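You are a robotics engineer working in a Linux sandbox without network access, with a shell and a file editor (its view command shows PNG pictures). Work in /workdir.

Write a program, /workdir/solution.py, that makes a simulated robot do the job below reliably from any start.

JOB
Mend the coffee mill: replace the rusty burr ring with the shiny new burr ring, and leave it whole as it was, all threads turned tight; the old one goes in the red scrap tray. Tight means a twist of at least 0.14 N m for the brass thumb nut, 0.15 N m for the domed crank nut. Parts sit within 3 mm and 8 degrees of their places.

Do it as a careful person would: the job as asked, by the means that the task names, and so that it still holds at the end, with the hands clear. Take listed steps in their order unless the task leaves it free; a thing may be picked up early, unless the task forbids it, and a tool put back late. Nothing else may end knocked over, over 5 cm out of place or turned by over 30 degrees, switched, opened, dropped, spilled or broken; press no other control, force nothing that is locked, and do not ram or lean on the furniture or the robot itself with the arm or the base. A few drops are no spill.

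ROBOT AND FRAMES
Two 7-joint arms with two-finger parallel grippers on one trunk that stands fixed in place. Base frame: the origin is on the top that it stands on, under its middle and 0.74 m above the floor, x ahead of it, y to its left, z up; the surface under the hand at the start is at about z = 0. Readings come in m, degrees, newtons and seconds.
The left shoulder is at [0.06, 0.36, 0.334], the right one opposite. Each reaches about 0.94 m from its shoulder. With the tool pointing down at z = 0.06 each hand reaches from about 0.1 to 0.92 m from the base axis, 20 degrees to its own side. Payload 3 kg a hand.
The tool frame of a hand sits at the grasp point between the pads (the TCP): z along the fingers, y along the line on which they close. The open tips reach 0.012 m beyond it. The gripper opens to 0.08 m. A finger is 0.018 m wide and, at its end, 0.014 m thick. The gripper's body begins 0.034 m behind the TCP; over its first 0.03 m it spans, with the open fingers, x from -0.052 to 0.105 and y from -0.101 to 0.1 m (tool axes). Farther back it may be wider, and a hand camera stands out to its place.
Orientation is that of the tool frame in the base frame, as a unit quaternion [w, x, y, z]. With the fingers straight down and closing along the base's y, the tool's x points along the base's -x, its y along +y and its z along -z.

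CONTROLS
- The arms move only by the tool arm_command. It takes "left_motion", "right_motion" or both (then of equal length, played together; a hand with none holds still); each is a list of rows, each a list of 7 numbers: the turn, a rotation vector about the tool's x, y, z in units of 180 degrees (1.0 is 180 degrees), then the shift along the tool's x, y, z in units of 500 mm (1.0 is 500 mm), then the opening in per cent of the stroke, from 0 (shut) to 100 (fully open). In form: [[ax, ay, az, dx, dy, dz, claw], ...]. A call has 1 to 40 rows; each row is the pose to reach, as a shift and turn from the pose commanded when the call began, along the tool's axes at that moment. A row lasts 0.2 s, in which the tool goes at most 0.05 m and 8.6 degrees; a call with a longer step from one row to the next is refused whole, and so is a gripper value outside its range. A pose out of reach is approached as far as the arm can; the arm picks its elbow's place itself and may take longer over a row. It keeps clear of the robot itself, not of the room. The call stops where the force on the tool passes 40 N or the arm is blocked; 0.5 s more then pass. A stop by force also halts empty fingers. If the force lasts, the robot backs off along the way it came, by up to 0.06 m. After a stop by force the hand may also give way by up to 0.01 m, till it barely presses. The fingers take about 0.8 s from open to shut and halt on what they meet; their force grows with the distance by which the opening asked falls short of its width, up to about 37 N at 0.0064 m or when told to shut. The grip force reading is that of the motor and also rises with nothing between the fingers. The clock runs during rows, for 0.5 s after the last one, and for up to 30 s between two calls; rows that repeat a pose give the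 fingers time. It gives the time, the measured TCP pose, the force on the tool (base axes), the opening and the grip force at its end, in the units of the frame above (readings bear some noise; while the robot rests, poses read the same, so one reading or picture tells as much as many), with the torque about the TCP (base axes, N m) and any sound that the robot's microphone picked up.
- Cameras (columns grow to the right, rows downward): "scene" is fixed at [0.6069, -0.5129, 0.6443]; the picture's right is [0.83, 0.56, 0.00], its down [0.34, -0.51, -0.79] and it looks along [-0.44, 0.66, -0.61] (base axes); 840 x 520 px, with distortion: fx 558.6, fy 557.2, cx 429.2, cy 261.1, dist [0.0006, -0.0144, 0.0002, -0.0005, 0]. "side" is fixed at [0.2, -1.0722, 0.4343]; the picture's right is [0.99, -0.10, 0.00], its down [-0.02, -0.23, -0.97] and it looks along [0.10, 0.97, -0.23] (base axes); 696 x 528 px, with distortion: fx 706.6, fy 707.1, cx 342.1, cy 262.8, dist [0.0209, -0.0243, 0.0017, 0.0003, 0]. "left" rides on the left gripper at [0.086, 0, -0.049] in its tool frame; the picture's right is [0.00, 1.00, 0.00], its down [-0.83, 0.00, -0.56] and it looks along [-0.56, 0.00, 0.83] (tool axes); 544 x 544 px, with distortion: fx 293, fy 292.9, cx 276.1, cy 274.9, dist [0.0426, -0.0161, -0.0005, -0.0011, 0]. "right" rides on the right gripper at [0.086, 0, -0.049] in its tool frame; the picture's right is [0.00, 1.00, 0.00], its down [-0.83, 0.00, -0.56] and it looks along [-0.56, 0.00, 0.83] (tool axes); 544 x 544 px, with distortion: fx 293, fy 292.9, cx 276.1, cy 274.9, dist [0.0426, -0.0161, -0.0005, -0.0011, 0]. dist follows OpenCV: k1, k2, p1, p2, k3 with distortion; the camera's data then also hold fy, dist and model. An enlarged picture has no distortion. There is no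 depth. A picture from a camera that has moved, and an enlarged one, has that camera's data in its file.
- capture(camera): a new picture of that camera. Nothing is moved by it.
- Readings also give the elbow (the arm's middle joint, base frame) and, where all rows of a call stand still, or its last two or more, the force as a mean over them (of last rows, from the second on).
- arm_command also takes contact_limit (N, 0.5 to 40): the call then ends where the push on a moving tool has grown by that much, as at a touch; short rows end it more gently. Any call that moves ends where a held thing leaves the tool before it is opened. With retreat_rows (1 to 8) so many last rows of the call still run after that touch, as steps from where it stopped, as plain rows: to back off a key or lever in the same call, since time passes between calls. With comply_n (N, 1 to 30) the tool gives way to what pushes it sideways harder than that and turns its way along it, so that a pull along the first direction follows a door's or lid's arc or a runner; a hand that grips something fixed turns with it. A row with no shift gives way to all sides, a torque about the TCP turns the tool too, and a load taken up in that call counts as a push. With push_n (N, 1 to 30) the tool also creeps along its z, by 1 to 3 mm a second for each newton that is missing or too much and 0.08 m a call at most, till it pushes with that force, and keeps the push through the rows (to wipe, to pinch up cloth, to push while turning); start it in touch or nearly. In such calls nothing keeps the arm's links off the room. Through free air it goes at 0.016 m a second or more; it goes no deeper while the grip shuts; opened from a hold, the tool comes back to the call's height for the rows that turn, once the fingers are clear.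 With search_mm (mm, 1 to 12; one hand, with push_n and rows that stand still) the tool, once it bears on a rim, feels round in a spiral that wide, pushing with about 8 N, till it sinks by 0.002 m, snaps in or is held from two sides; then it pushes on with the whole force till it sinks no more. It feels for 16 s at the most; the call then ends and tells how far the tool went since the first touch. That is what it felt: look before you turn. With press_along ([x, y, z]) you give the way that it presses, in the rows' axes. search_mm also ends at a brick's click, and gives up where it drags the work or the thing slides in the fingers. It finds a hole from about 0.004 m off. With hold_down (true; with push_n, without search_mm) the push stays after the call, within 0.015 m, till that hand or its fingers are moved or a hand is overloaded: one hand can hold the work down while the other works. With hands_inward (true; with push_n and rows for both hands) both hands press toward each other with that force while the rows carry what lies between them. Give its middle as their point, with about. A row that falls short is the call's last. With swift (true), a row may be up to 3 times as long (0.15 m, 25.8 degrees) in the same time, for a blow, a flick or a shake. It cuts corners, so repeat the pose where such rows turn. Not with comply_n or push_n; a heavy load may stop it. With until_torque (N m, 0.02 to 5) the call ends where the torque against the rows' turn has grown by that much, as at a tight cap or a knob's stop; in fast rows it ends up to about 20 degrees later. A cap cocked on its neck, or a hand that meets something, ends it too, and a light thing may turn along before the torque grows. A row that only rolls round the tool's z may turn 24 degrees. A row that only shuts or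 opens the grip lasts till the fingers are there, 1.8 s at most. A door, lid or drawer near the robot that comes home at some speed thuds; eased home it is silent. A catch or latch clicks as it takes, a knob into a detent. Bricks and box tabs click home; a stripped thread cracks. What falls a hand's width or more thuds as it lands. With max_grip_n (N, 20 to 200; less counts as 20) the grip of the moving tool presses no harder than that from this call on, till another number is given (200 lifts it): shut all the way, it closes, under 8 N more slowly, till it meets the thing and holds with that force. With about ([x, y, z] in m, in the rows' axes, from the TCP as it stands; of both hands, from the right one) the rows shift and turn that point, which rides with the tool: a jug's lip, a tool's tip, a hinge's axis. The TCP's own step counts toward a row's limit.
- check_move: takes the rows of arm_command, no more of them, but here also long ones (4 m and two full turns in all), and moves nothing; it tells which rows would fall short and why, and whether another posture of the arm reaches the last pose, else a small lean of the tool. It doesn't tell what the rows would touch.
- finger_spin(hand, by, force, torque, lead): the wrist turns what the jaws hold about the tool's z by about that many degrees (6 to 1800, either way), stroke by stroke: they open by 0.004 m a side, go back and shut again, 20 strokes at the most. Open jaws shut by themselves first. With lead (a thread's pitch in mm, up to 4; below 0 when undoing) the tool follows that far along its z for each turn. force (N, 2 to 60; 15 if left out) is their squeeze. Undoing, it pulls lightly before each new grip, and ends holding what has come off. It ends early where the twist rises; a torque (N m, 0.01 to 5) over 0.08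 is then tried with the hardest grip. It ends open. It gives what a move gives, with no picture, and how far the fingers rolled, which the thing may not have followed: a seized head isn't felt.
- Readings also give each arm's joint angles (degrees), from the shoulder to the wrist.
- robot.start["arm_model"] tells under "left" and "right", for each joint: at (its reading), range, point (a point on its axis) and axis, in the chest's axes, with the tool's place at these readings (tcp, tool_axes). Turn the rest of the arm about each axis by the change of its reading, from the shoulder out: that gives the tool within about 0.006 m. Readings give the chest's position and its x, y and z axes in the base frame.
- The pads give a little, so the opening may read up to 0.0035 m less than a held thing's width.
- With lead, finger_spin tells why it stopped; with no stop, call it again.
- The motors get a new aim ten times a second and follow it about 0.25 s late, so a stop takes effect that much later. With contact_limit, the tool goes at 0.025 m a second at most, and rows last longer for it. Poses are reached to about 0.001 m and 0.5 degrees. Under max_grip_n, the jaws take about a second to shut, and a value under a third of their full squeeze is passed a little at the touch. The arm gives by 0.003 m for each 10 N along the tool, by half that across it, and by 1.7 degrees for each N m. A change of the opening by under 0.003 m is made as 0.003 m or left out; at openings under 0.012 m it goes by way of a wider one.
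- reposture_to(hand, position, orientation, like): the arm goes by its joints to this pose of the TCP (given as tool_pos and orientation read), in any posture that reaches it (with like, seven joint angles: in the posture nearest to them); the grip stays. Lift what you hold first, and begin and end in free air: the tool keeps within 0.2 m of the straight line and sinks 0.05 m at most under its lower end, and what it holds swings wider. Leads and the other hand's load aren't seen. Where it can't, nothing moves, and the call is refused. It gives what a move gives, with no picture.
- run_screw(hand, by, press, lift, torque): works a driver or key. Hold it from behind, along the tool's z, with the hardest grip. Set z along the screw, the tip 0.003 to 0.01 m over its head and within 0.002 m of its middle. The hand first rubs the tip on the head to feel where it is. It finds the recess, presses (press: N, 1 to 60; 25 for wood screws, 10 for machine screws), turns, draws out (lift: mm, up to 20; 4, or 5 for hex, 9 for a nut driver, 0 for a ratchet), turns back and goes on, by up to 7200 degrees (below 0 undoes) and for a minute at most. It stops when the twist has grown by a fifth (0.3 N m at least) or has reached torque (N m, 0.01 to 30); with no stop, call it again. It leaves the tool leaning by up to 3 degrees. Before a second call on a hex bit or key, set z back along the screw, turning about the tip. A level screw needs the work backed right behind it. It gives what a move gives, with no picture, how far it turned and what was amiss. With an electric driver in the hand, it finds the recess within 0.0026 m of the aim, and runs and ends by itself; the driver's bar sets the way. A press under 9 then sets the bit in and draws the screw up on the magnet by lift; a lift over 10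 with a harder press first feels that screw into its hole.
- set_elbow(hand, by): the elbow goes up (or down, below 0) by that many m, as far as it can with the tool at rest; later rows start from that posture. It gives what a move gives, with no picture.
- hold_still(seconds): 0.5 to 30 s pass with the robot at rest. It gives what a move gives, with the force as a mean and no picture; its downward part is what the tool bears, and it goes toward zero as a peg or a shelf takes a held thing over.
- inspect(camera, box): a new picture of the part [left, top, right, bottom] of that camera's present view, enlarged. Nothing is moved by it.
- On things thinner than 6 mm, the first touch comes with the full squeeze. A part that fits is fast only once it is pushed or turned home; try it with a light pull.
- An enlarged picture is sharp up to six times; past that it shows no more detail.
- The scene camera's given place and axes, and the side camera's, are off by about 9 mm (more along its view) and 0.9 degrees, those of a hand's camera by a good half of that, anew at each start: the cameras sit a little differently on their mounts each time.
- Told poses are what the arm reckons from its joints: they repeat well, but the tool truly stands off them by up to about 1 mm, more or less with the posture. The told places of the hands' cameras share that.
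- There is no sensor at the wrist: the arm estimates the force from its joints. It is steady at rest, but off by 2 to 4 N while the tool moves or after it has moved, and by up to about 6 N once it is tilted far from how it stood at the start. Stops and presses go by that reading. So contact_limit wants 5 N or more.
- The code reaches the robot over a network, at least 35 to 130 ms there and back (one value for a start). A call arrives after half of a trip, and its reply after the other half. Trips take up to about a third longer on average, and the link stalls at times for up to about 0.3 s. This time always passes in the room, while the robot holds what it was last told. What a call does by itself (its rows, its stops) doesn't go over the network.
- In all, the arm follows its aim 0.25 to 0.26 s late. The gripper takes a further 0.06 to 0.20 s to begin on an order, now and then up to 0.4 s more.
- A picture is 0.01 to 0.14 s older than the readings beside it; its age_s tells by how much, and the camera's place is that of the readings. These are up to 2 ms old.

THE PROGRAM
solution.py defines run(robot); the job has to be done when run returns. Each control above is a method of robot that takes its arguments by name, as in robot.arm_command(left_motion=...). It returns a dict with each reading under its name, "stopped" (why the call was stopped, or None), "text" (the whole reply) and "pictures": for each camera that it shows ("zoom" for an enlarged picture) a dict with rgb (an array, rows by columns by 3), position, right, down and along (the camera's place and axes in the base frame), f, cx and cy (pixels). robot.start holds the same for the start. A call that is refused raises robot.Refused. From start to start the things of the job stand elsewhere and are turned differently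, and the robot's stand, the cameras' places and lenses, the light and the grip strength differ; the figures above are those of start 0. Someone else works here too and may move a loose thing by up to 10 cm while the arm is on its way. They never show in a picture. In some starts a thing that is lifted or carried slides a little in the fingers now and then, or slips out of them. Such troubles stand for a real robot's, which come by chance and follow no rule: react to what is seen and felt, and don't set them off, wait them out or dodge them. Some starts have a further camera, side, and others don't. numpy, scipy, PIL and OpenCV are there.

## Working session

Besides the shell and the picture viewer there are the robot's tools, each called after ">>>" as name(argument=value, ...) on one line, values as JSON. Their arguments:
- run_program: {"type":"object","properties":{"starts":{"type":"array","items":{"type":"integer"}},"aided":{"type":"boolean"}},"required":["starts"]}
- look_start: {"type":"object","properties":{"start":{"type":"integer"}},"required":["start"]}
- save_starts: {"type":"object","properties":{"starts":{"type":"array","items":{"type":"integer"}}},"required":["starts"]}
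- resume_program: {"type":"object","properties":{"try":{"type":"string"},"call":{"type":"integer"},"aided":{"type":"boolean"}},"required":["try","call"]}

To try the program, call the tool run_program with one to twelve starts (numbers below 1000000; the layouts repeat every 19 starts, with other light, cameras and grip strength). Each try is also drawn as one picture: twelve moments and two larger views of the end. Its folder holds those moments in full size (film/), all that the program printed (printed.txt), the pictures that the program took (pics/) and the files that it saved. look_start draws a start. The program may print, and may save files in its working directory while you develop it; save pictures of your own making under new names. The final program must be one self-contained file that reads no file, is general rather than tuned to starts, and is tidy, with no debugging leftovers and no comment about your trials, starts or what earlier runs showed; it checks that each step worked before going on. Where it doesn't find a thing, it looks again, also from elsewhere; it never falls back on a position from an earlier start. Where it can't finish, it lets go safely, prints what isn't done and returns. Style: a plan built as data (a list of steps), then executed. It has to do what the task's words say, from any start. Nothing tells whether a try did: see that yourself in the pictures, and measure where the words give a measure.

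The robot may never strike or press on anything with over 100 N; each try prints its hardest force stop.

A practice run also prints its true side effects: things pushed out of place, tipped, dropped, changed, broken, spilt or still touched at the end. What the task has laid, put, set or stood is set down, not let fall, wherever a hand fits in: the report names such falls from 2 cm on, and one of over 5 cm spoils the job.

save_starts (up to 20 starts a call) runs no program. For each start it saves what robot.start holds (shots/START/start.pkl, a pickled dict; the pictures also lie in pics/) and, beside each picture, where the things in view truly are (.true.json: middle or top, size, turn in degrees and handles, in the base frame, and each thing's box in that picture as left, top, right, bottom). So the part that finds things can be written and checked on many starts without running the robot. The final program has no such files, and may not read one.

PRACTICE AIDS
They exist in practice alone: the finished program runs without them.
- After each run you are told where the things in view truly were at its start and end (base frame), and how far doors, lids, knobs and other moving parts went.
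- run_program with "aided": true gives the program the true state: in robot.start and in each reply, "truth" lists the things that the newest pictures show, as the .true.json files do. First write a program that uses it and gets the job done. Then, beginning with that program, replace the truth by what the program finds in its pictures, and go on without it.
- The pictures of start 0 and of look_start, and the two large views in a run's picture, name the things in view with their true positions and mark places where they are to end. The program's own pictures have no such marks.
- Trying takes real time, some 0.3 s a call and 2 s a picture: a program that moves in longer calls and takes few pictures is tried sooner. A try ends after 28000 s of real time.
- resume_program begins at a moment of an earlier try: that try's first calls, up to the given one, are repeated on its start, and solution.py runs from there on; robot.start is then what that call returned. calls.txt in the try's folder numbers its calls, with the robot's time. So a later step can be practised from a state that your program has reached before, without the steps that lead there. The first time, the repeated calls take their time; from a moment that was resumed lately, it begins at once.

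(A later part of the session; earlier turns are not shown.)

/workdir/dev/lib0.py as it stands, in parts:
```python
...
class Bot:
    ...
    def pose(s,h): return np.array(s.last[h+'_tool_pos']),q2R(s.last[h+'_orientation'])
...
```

>>> resume_program(try="011_start3", call=33, aided=true)

```text
start 3: the program ran to its end; ended at 144 s after 31 calls; force stops 0; side effects: none; picture: runs/013_start3/film.png
truly, at the start (base frame, m): coffee mill box middle [0.275, 0.17, 0.087], turned -64.0 degrees; grounds drawer middle [0.26, 0.163, 0.031], turned -64.0 degrees; shiny new burr ring middle [0.262, -0.001, 0.011], turned 11.0 degrees; copper hopper middle [0.275, 0.17, 0.118], turned -19.0 degrees; mill crank middle [0.292, 0.134, 0.166], turned -64.0 degrees; brass thumb nut middle [0.339, 0.148, 0.103], turned -64.0 degrees; brass thumb nut middle [0.211, 0.192, 0.103], turned -64.0 degrees; domed crank nut middle [0.275, 0.17, 0.171], turned -64.0 degrees; rusty burr ring middle [0.275, 0.17, 0.093], turned -64.0 degrees; scrap top [0.176, -0.197, 0.004], turned -63.0 degrees; leaflet middle [0.49, 0.045, 0.133], turned -92.0 degrees
truly, at the end (base frame, m): coffee mill box middle [0.275, 0.17, 0.087], turned -64.0 degrees; grounds drawer middle [0.26, 0.163, 0.031], turned -64.0 degrees; shiny new burr ring middle [0.262, -0.001, 0.011], turned 11.0 degrees; copper hopper middle [0.275, 0.17, 0.118], turned -19.0 degrees; mill crank middle [0.195, -0.03, 0.019], turned -51.0 degrees; brass thumb nut middle [0.339, 0.148, 0.103], turned -64.0 degrees; brass thumb nut middle [0.211, 0.192, 0.103], turned -64.0 degrees; domed crank nut middle [0.321, -0.08, 0.01], turned 17.0 degrees; scrap top [0.176, -0.197, 0.004], turned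 -63.0 degrees; leaflet middle [0.491, 0.045, 0.133], turned -92.0 degrees; red scrap tray middle [0.176, -0.197, 0.011], turned -63.0 degrees
06] w0.0323 0.1 J[72, 19, 3, 122, -1, 39, -37]  
0.127 t115.1 p[0.2106 0.1924 0.1277] err[-0.1  0.3  0.7] [ 0.2  0.  -0.6] yaw113 F[2.2, -2.4, 0.1] T[0.19, 0.16, -0.13] w0.0323 0.0 J[72, 22, 3, 123, -2, 36, -37]  
   T coffee mill box [0.275, 0.17, 0.087] -64.0 0 [0.0, 0.174]
   T brass thumb nut [0.339, 0.148, 0.103] -64.0 0 [0.095, 0.111]
   T brass thumb nut [0.211, 0.192, 0.103] -64.0 0 [0.095, 0.111]
0.124 t121.3 p[0.2104 0.1926 0.1237] err[-0.3  0.5 -0.3] [ 0.1 -0.1 -0.6] yaw113 F[1.8, -0.9, 3.1] T[0.07, 0.19, -0.18] w0.0323 0.0 J[74, 22, 1, 123, 0, 35, -37]  
   T coffee mill box [0.275, 0.17, 0.087] -64.0 0 [0.0, 0.174]
   T brass thumb nut [0.339, 0.148, 0.103] -64.0 0 [0.095, 0.111]
   T brass thumb nut [0.211, 0.192, 0.103] -64.0 0 [0.095, 0.111]
0.121 t127.5 p[0.2107 0.1921 0.1208] err[-0.  -0.  -0.2] [ 0.1  0.1 -0.4] yaw113 F[1.0, -2.9, 0.3] T[0.3, 0.05, -0.1] w0.0323 0.1 J[73, 22, 1, 123, -1, 35, -38]  
   T coffee mill box [0.275, 0.17, 0.087] -64.0 0 [0.0, 0.174]
   T brass thumb nut [0.339, 0.148, 0.103] -64.0 0 [0.095, 0.111]
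   T brass thumb nut [0.211, 0.192, 0.103] -64.0 0 [0.095, 0.111]
0.118 t133.7 p[0.2104 0.1924 0.1181] err[-0.3  0.3  0.1] [ 0.1  0.2 -0.6] yaw113 F[-1.4, -1.2, 0.1] T[0.05, -0.21, -0.11] w0.0323 0.1 J[73, 23, 1, 123, 0, 35, -38]  
   T coffee mill box [0.275, 0.17, 0.087] -64.0 0 [0.0, 0.174]
   T brass thumb nut [0.339, 0.148, 0.103] -64.0 0 [0.095, 0.111]
   T brass thumb nut [0.211, 0.192, 0.103] -64.0 0 [0.095, 0.111]
0.115 t139.9 p[0.2112 0.1921 0.115 ] err[ 0.5 -0.   0. ] [-0.1  0.1 -0.4] yaw113 F[0.4, -2.1, 0.5] T[0.21, -0.05, -0.04] w0.0323 0.0 J[72, 23, 2, 123, -2, 34, -37]  
   T coffee mill box [0.275, 0.17, 0.087] -64.0 0 [0.0, 0.174]
   T brass thumb nut [0.339, 0.148, 0.103] -64.0 0 [0.095, 0.111]
   T brass thumb nut [0.211, 0.192, 0.103] -64.0 0 [0.095, 0.111]
go t140.9 p[0.2114 0.1922 0.1151] err[0.7 0.1 0.1] [0.  0.  0.2] yaw137 F[-2.2, -0.9, 2.0] T[-0.11, -0.25, -0.14] w0.0323 0.1 J[70, 23, 5, 122, -4, 34, -60]  
go t141.9 p[0.2109 0.1922 0.1149] err[ 0.2  0.1 -0.1] [-0.  -0.2  0.4] yaw161 F[-0.1, -0.8, 2.6] T[-0.17, -0.07, -0.1] w0.0323 0.1 J[65, 23, 10, 122, -7, 35, -82]  
go t142.8 p[0.2107 0.1923 0.1151] err[-0.   0.2  0.1] [-0.1 -0.3  0.3] yaw185 F[1.3, -0.3, 1.2] T[-0.05, 0.21, -0.12] w0.0323 0.0 J[60, 24, 15, 122, -11, 35, -103]  
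go t143.6 p[0.2109 0.1922 0.1151] err[0.2 0.1 0.1] [0.2 0.2 0.3] yaw208 F[-0.6, -0.9, 1.0] T[-0.13, -0.02, -0.16] w0.0323 0.0 J[55, 24, 20, 122, -14, 35, -125]
```

```bash
cd /workdir; D=$(ls -d runs/* | tail -1); echo $D; cat $D/printed.txt | sed 's/ J\[[^]]*\]//' | cut -c1-150 | head -16
```

```text
runs/013_start3
repo t107.7 p[0.2106 0.1923 0.2398] err[-0.1  0.2 -0.2] [ 0.1  0.1 -0.2] yaw113 F[0.2, -2.8, -0.5] T[0.2, -0.05, -0.17] w0.0323 0.0  
go t108.9 p[0.2107 0.1928 0.1501] err[-0.   0.7  0.1] [ 0.   0.  -0.2] yaw113 F[-1.2, -0.2, 2.3] T[-0.12, -0.21, -0.06] w0.0323 0.1  
0.127 t115.1 p[0.2106 0.1924 0.1277] err[-0.1  0.3  0.7] [ 0.2  0.  -0.6] yaw113 F[2.2, -2.4, 0.1] T[0.19, 0.16, -0.13] w0.0323 0.0  
   T coffee mill box [0.275, 0.17, 0.087] -64.0 0 [0.0, 0.174]
   T brass thumb nut [0.339, 0.148, 0.103] -64.0 0 [0.095, 0.111]
   T brass thumb nut [0.211, 0.192, 0.103] -64.0 0 [0.095, 0.111]
0.124 t121.3 p[0.2104 0.1926 0.1237] err[-0.3  0.5 -0.3] [ 0.1 -0.1 -0.6] yaw113 F[1.8, -0.9, 3.1] T[0.07, 0.19, -0.18] w0.0323 0.0  
   T coffee mill box [0.275, 0.17, 0.087] -64.0 0 [0.0, 0.174]
   T brass thumb nut [0.339, 0.148, 0.103] -64.0 0 [0.095, 0.111]
   T brass thumb nut [0.211, 0.192, 0.103] -64.0 0 [0.095, 0.111]
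0.121 t127.5 p[0.2107 0.1921 0.1208] err[-0.  -0.  -0.2] [ 0.1  0.1 -0.4] yaw113 F[1.0, -2.9, 0.3] T[0.3, 0.05, -0.1] w0.0323 0.1  
   T coffee mill box [0.275, 0.17, 0.087] -64.0 0 [0.0, 0.174]
   T brass thumb nut [0.339, 0.148, 0.103] -64.0 0 [0.095, 0.111]
   T brass thumb nut [0.211, 0.192, 0.103] -64.0 0 [0.095, 0.111]
0.118 t133.7 p[0.2104 0.1924 0.1181] err[-0.3  0.3  0.1] [ 0.1  0.2 -0.6] yaw113 F[-1.4, -1.2, 0.1] T[0.05, -0.21, -0.11] w0.0323 0.1  
   T coffee mill box [0.275, 0.17, 0.087] -64.0 0 [0.0, 0.174]
```

```bash
cd /workdir; cat > dev/p1_geom.py <<'E'
"""Mend the coffee mill: strip it, swap the burr ring, build it up again and tighten the nuts."""
import cv2
import numpy as np
from scipy.spatial.transform import Rotation

# ---------------------------------------------------------------- frames

UP = np.array([0.0, 0.0, 1.0])
FINGERS_DOWN = np.diag([-1.0, 1.0, -1.0])


def vec(x, y, z=0.0):
    return np.array([x, y, z], float)


def turn(axis, degrees):
    return Rotation.from_euler(axis, degrees, degrees=True).as_matrix()


def heading(degrees):
    return vec(np.cos(np.radians(degrees)), np.sin(np.radians(degrees)))


def bearing(v):
    return np.degrees(np.arctan2(v[1], v[0]))


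def wrap(degrees, period=360.0):
    return (degrees + period / 2) % period - period / 2


def unit(v):
    return v / np.maximum(np.linalg.norm(v, axis=-1, keepdims=True), 1e-12)


def level_gap(a, b):
    return float(np.hypot(a[0] - b[0], a[1] - b[1]))


def rotvec(R):
    return Rotation.from_matrix(R).as_rotvec()


class Pose:
    """A rigid frame: origin p and axes R."""

    def __init__(self, p, R=np.eye(3)):
        self.p, self.R = np.array(p, float), np.array(R, float)

    def __matmul__(self, other):
        return Pose(self.p + self.R @ other.p, self.R @ other.R)

    def inv(self):
        return Pose(-self.R.T @ self.p, self.R.T)

    def out(self, points):
        return np.asarray(points, float) @ self.R.T + self.p

    def into(self, points):
        return (np.asarray(points, float) - self.p) @ self.R

    def shifted(self, by):
        return Pose(self.p + by, self.R)

    def raised(self, dz):
        return self.shifted(dz * UP)

    def at_height(self, z):
        return self.raised(z - self.p[2])

    def spun(self, degrees):
        """Turned about the vertical through its own origin."""
        return Pose(self.p, turn('z', degrees) @ self.R)

    def toward(self, other, share):
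        step = Rotation.from_rotvec(share * rotvec(self.R.T @ other.R)).as_matrix()
        return Pose(self.p + share * (other.p - self.p), self.R @ step)

    def angle_to(self, other):
        return float(np.degrees(np.linalg.norm(rotvec(self.R.T @ other.R))))

    @property
    def yaw(self):
        return bearing(self.R[:, 0])

    @property
    def tilt(self):
        return float(np.degrees(np.arccos(np.clip(self.R[2, 2], -1, 1))))


def standing(p, yaw=0.0):
    return Pose(p, turn('z', yaw))


def tool(p, yaw, tilt=0.0):
    """Fingers down, the camera looking toward yaw; a positive tilt swings the camera up over the TCP."""
    return Pose(p, turn('z', yaw) @ FINGERS_DOWN @ turn('y', tilt))


# ---------------------------------------------------------------- arm kinematics and clearance

class Chain:
    """Forward and inverse kinematics of one arm, for many postures at once."""

    def __init__(self, start, side):
        model = start['arm_model'][side]
        chest = Pose(start['chest position'], np.array(start['chest axes']).T)
        self.at, self.limits = np.radians(model['at']), np.radians(model['range'])
        self.points, self.axes = chest.out(model['point']), unit(np.array(model['axis']) @ chest.R.T)
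        self.tcp = chest @ Pose(model['tcp'], Rotation.from_matrix(np.array(model['tool_axes']).T).as_matrix())
        self.shoulder = self.points[0]

    def forward(self, Q):
        R, t = np.tile(np.eye(3), (len(Q), 1, 1)), np.zeros((len(Q), 3))
        points, axes = [], []
        for i, (point, axis) in enumerate(zip(self.points, self.axes)):
            points.append(R @ point + t)
            axes.append(R @ axis)
            K, a = np.cross(np.eye(3), axis), (Q[:, i] - self.at[i])[:, None, None]
            R = R @ (np.eye(3) + np.sin(a) * K + (1 - np.cos(a)) * (K @ K))
            t = points[-1] - R @ point
        return R @ self.tcp.p + t, R @ self.tcp.R, np.stack(points, 1), np.stack(axes, 1)

    def solve(self, goal, Q, rounds=25):
        """Postures near Q that reach the goal, and which of them do."""
        for _ in range(rounds):
            p, R, points, axes = self.forward(Q)
            error = np.c_[goal.p - p, 0.3 * rotvec(goal.R @ R.transpose(0, 2, 1))]
            reached = np.linalg.norm(error, axis=1) < 5e-4
            if reached.all():
                break
            J = np.concatenate([np.cross(axes, p[:, None] - points), 0.3 * axes], 2)
            step = (J @ np.linalg.solve(J.transpose(0, 2, 1) @ J + 1e-4 * np.eye(6), error[..., None]))[..., 0]
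            step *= np.minimum(1, 0.5 / (np.abs(step).max(1, keepdims=True) + 1e-9))
            Q = np.clip(Q + step, self.limits[:, 0], self.limits[:, 1])
        return Q, reached

    def seeds(self, goal):
        """Elbow-up postures with several swivels, wrist bends and rolls, as starts for solve."""
        facing = np.radians(bearing(goal.p - self.shoulder)) * np.sign(self.axes[0][2])
        return np.array([[facing - s, 0.3, s, 2.1, w, 0.7, r] for s in (-0.7, 0.0, 0.5, 1.0)
                         for w in (-1.6, 0.0, 1.6) for r in (-2.9, -0.8, 1.3)])

    def slack(self, Q):
        """Degrees left to the nearest joint limit."""
        return np.degrees(np.minimum(Q - self.limits[:, 0], self.limits[:, 1] - Q).min(1))

    def balls(self, Q):
        """Centres of the balls (radii LINK_RADII) that stand for the links from the upper arm to the wrist."""
        p, R, points, axes = self.forward(Q)
        shoulder, upper, elbow, wrist = points[:, 0], points[:, 2], points[:, 3], points[:, 4]
        back = -R[:, :, 2]
        bend = elbow + unit(np.cross(axes[:, 3], axes[:, 4])) * 0.0825
        bend = wrist + axes[:, 4] * ((bend - wrist) * axes[:, 4]).sum(1, keepdims=True)
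        return np.stack([0.5 * (shoulder + upper), upper, elbow, bend, 0.67 * bend + 0.33 * wrist,
                         0.33 * bend + 0.67 * wrist, wrist, p + 0.24 * back, p + 0.19 * back, p + 0.14 * back], 1)


LINK_RADII = np.array([0.07, 0.08, 0.1, 0.075, 0.065, 0.075, 0.085, 0.055, 0.055, 0.048])


def hand_balls(width):
    """Centres (tool frame) and radii of the balls that stand for the gripper and its camera."""
    balls = [(0, y, z, 0.023) for y in np.linspace(-0.08, 0.08, 9) for z in (-0.055, -0.085)]
    balls += [(0.091, 0, -0.064, 0.021), (0.06, 0, -0.085, 0.01), (-0.04, 0, -0.058, 0.018), (-0.04, 0, -0.074, 0.018)]
    balls += [(0, -0.065, -0.127, 0.03), (0, 0.07, -0.118, 0.02)]
    for s in (-1, 1):
        balls += [(0, s * (width / 2 + 0.007), 0.002, 0.01), (0, s * (width / 2 + 0.016), -0.022, 0.012)]
    balls = np.array(balls)
    return balls[:, :3], balls[:, 3]


def box_distance(points, pose, low, high):
    local = pose.into(points)
    d = np.maximum(np.array(low) - local, local - np.array(high))
    return np.linalg.norm(np.maximum(d, 0), axis=-1) + np.minimum(d.max(-1), 0)


def post_distance(points, foot, radius, height):
    across = np.hypot(points[..., 0] - foot[0], points[..., 1] - foot[1]) - radius
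    above = points[..., 2] - height
    return np.hypot(np.maximum(across, 0), np.maximum(above, 0)) + np.minimum(np.maximum(across, above), 0)


def rod_distance(points, a, b, radius):
    share = np.clip((points - a) @ (b - a) / ((b - a) @ (b - a)), 0, 1)
    return np.linalg.norm(points - a - share[..., None] * (b - a), axis=-1) - radius


def trunk_distance(points):
    """Distance to the robot's head mast and its foot."""
    return np.minimum.reduce([post_distance(points, (0, 0), 0.046, 0.1),
                              box_distance(points, Pose((0, 0, 0)), (-0.09, -0.025, 0.085), (0.072, 0.025, 0.118)),
                              rod_distance(points, vec(0, 0, 0.1), vec(-0.16, 0, 1.0), 0.02)])


def pedestal_distance(points, shoulder):
    """Distance to the foot and the upright first link of an arm."""
    foot = Pose(shoulder * [1, 1, 0])
    return np.minimum.reduce([post_distance(points, shoulder, 0.065, 0.4), post_distance(points, shoulder, 0.08, 0.1),
                              box_distance(points, foot, (-0.16, -0.095, 0), (0.0, 0.095, 0.08)),
                              np.linalg.norm(points - shoulder, axis=-1) - 0.105])


LEAFLET_HALF_WIDTH, LEAFLET_DEPTH, LEAFLET_HEIGHT = 0.21, 0.193, 0.265


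def leaflet_distance(points, pose):
    """Distance to the leaning leaflet; its frame lies on the middle of its lower edge, with y pointing behind it."""
    local = pose.into(points)
    face = local @ unit(vec(0, -LEAFLET_HEIGHT, LEAFLET_DEPTH))
    block = box_distance(points, pose, (-LEAFLET_HALF_WIDTH, 0, 0), (LEAFLET_HALF_WIDTH, LEAFLET_DEPTH, LEAFLET_HEIGHT))
    return np.maximum(face - 0.003, block)
E
cat > /tmp/ana.py <<'E'
import sys,json,glob,pickle,time
sys.path.insert(0,'/workdir/dev')
from p1_geom import *
def truth(s):
    th={}
    for f in glob.glob(f'/workdir/shots/{s}/pics/*.true.json'):
        for t in json.load(open(f))['things']: th[t['name']]=t
    return th
def evaluate(K,O,path,leaf,width=0.04):
    Q,ok=K.solve(path[0],K.seeds(path[0]),40); Q=Q[ok]
    if not len(Q): return None
    Q0=Q.copy(); slack=np.full(len(Q),999.); clear=np.full(len(Q),1.)
    hb,hr=hand_balls(width)
    for g in path:
        Q,ok=K.solve(g,Q,10); slack=np.minimum(slack,np.where(ok,K.slack(Q),-1))
        B=K.balls(Q); 
        d=np.minimum.reduce([trunk_distance(B),pedestal_distance(B,O.shoulder),leaflet_distance(B,leaf),B[...,2]])-LINK_RADII
        d2=pedestal_distance(B[:,5:],K.shoulder)-LINK_RADII[5:]
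        P=g.out(hb); h=(np.minimum.reduce([trunk_distance(P),pedestal_distance(P,O.shoulder),pedestal_distance(P,K.shoulder),leaflet_distance(P,leaf)])-hr).min()
        clear=np.minimum(clear,np.minimum(np.minimum(d.min(1),d2.min(1)),h))
    sc=np.minimum(slack/15,1)*1+np.minimum(clear/0.04,1)-0.002*np.abs(np.degrees(Q0[:,2]))-0.001*np.abs(np.degrees(Q0[:,4]))-5*(slack<1)-5*(clear<0)
    i=sc.argmax(); return round(slack[i]),round(clear[i]*1000),np.round(np.degrees(Q0[i])).astype(int).tolist()
if __name__=='__main__':
  for s in range(19):
    st=pickle.load(open(f'/workdir/shots/{s}/start.pkl','rb')); T=truth(s)
    K={h:Chain(st,h) for h in('left','right')}
    c=vec(*T['coffee mill box']['centre'][:2]); y=T['coffee mill box']['yaw']
    l=T['leaflet']; leaf=standing(vec(*l['centre'][:2]),l['yaw'])@Pose((0,-0.0965,0))
    print('==',s,c[:2],y)
    t0=time.time()
    for h,o in(('right','left'),('left','right')):
        f=lambda path:evaluate(K[h],K[o],path,leaf)
        g=lambda r:'-' if r is None or r[0]<1 else f'{r[0]}/{r[1]}'
        ring=[f([tool(c+z*UP+0.006*heading(y+a),y+a,45) for z in(0.22,0.16,0.106)]) for a in(0,180)]
        nuts=[f([tool(c+0.068*heading(y+45+b)+z*UP,y+45+a+d) for z,d in((0.22,0),(0.115,0),(0.115,-48),(0.115,0),(0.115,48))]) for b in(0,180) for a in(0,180)]
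        print('  ',h,'ring',[g(r) for r in ring],ring[0] and ring[0][2],'nuts',[g(r) for r in nuts])
E
python3 /tmp/ana.py
```

```text
== 0 [0.241 0.198] -144.0
   right ring ['42/39', '50/71'] [72, 9, 1, 132, -87, 26, -65] nuts ['7/100', '40/96', '6/14', '64/14']
   left ring ['-', '9/64'] None nuts ['2/34', '-', '-', '-']
== 1 [0.21  0.128] -113.0
   right ring ['15/67', '59/49'] [4, 3, 64, 137, -146, 4, -35] nuts ['-', '29/81', '-', '50/51']
   left ring ['19/67', '-'] [76, -14, 0, 153, -26, 80, -24] nuts ['11/56', '9/66', '-', '-']
== 2 [0.399 0.042] -89.0
   right ring ['32/84', '61/80'] [48, 0, -1, 142, 86, 30, 60] nuts ['15/60', '42/58', '1/46', '43/132']
   left ring ['58/84', '22/80'] [53, 17, 1, 114, -24, 88, -26] nuts ['43/60', '16/58', '17/102', '-']
== 3 [0.275 0.17 ] -64.0
   right ring ['42/84', '56/-18'] [66, 8, -4, 132, 77, 36, 62] nuts ['18/50', '53/58', '-', '51/52']
   left ring ['28/84', '-'] [51, -6, -1, 144, -11, 86, -10] nuts ['9/62', '9/58', '-', '-']
== 4 [0.206 0.02 ] -76.0
   right ring ['11/52', '49/33'] [68, -19, -1, 163, 95, 25, 57] nuts ['20/36', '18/102', '-', '22/31']
   left ring ['46/52', '4/33'] [69, 8, 0, 126, -5, 91, -5] nuts ['23/102', '17/102', '7/31', '3/31']
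== 5 [0.13  0.101] -24.0
   right ring ['32/49', '47/11'] [74, -1, -6, 142, 59, 56, 50] nuts ['19/65', '36/65', '14/-18', '24/-1']
   left ring ['19/49', '-'] [58, -14, 0, 153, 23, 81, 22] nuts ['-', '-', '3/-1', '2/-1']
== 6 [0.272 0.172] -85.0
   right ring ['40/131', '39/37'] [72, 7, -1, 134, 99, 18, 63] nuts ['2/8', '48/149', '-', '57/57']
   left ring ['24/131', '-'] [54, -10, 2, 149, -20, 83, -19] nuts ['9/65', '10/69', '-', '-']
== 7 [0.359 0.208] -77.0
   right ring ['49/91', '38/53'] [62, 16, -3, 121, 79, 30, 70] nuts ['12/36', '66/67', '-', '65/93']
   left ring ['31/91', '5/100'] [42, -3, 0, 141, -25, 82, -23] nuts ['18/67', '-', '-', '-']
== 8 [0.259 0.105] -108.0
   right ring ['8/88', '60/89'] [115, 1, -44, 137, 153, 3, 27] nuts ['-', '30/133', '-', '47/97']
   left ring ['27/88', '2/35'] [67, -7, 1, 145, -27, 80, -25] nuts ['16/97', '-', '-', '-']
== 9 [0.185 0.121] -42.0
   right ring ['33/74', '58/-38'] [70, 0, -5, 141, 67, 47, 55] nuts ['15/118', '41/118', '10/15', '33/40']
   left ring ['25/74', '-'] [55, -8, 0, 147, 9, 86, 9] nuts ['5/47', '4/43', '-', '-']
== 10 [0.136 0.149] -107.0
   right ring ['16/40', '58/-25'] [23, 2, 53, 138, -139, 5, -40] nuts ['-', '29/41', '-', '51/-1']
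   left ring ['15/40', '-'] [86, -19, -2, 157, -16, 85, -14] nuts ['4/41', '1/29', '-', '-']
== 11 [0.272 0.345] -133.0
   right ring ['47/-25', '-'] [73, 29, -1, 104, -74, 18, -88] nuts ['-', '62/34', '-', '20/14']
   left ring ['-', '10/69'] [-17, -34, 74, 168, 157, -33, 119] nuts ['-', '-', '-', '-']
== 12 [0.178 0.181] -112.0
   right ring ['16/67', '51/-10'] [52, 7, 20, 132, -129, 6, -50] nuts ['-', '36/77', '-', '60/-10']
   left ring ['9/66', '-'] [77, -25, 2, 163, -23, 82, -22] nuts ['2/35', '-', '-', '-']
== 13 [0.19  0.123] -107.0
   right ring ['6/56', '60/34'] [-16, 4, 87, 137, -158, 3, -26] nuts ['-', '27/72', '-', '47/43']
   left ring ['21/56', '-'] [74, -13, 3, 151, -21, 82, -20] nuts ['10/54', '8/60', '-', '-']
== 14 [0.171 0.028] -64.0
   right ring ['11/35', '47/6'] [67, -20, 2, 163, 86, 32, 57] nuts ['20/40', '19/81', '8/-23', '20/6']
   left ring ['42/35', '2/6'] [67, 5, 2, 130, 4, 90, 4] nuts ['17/78', '17/81', '6/0', '6/6']
== 15 [0.164 0.184] -132.0
   right ring ['37/18', '55/-1'] [78, 4, 1, 137, -95, 21, -62] nuts ['-', '34/52', '4/-27', '62/-20']
   left ring ['4/18', '-'] [120, -38, -34, 168, -42, 92, -16] nuts ['-', '-', '-', '-']
== 16 [0.202 0.122] -97.0
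   right ring ['17/38', '60/15'] [136, -1, -58, 139, 142, 4, 34] nuts ['-', '30/98', '-', '46/49']
   left ring ['24/53', '-'] [72, -10, 0, 148, -17, 84, -16] nuts ['11/48', '9/64', '-', '-']
== 17 [0.351 0.201] -64.0
   right ring ['53/127', '43/40'] [60, 17, -4, 120, 71, 42, 66] nuts ['15/92', '64/97', '4/43', '64/95']
   left ring ['34/127', '-'] [41, -1, -2, 138, -17, 85, -17] nuts ['17/104', '18/97', '-', '-']
== 18 [0.225 0.08 ] -120.0
   right ring ['9/56', '65/101'] [22, -7, 45, 143, -155, 3, -17] nuts ['-', '21/84', '-', '42/93']
   left ring ['26/56', '5/45'] [75, -8, 1, 147, -30, 78, -27] nuts ['16/84', '-', '-', '-']
```

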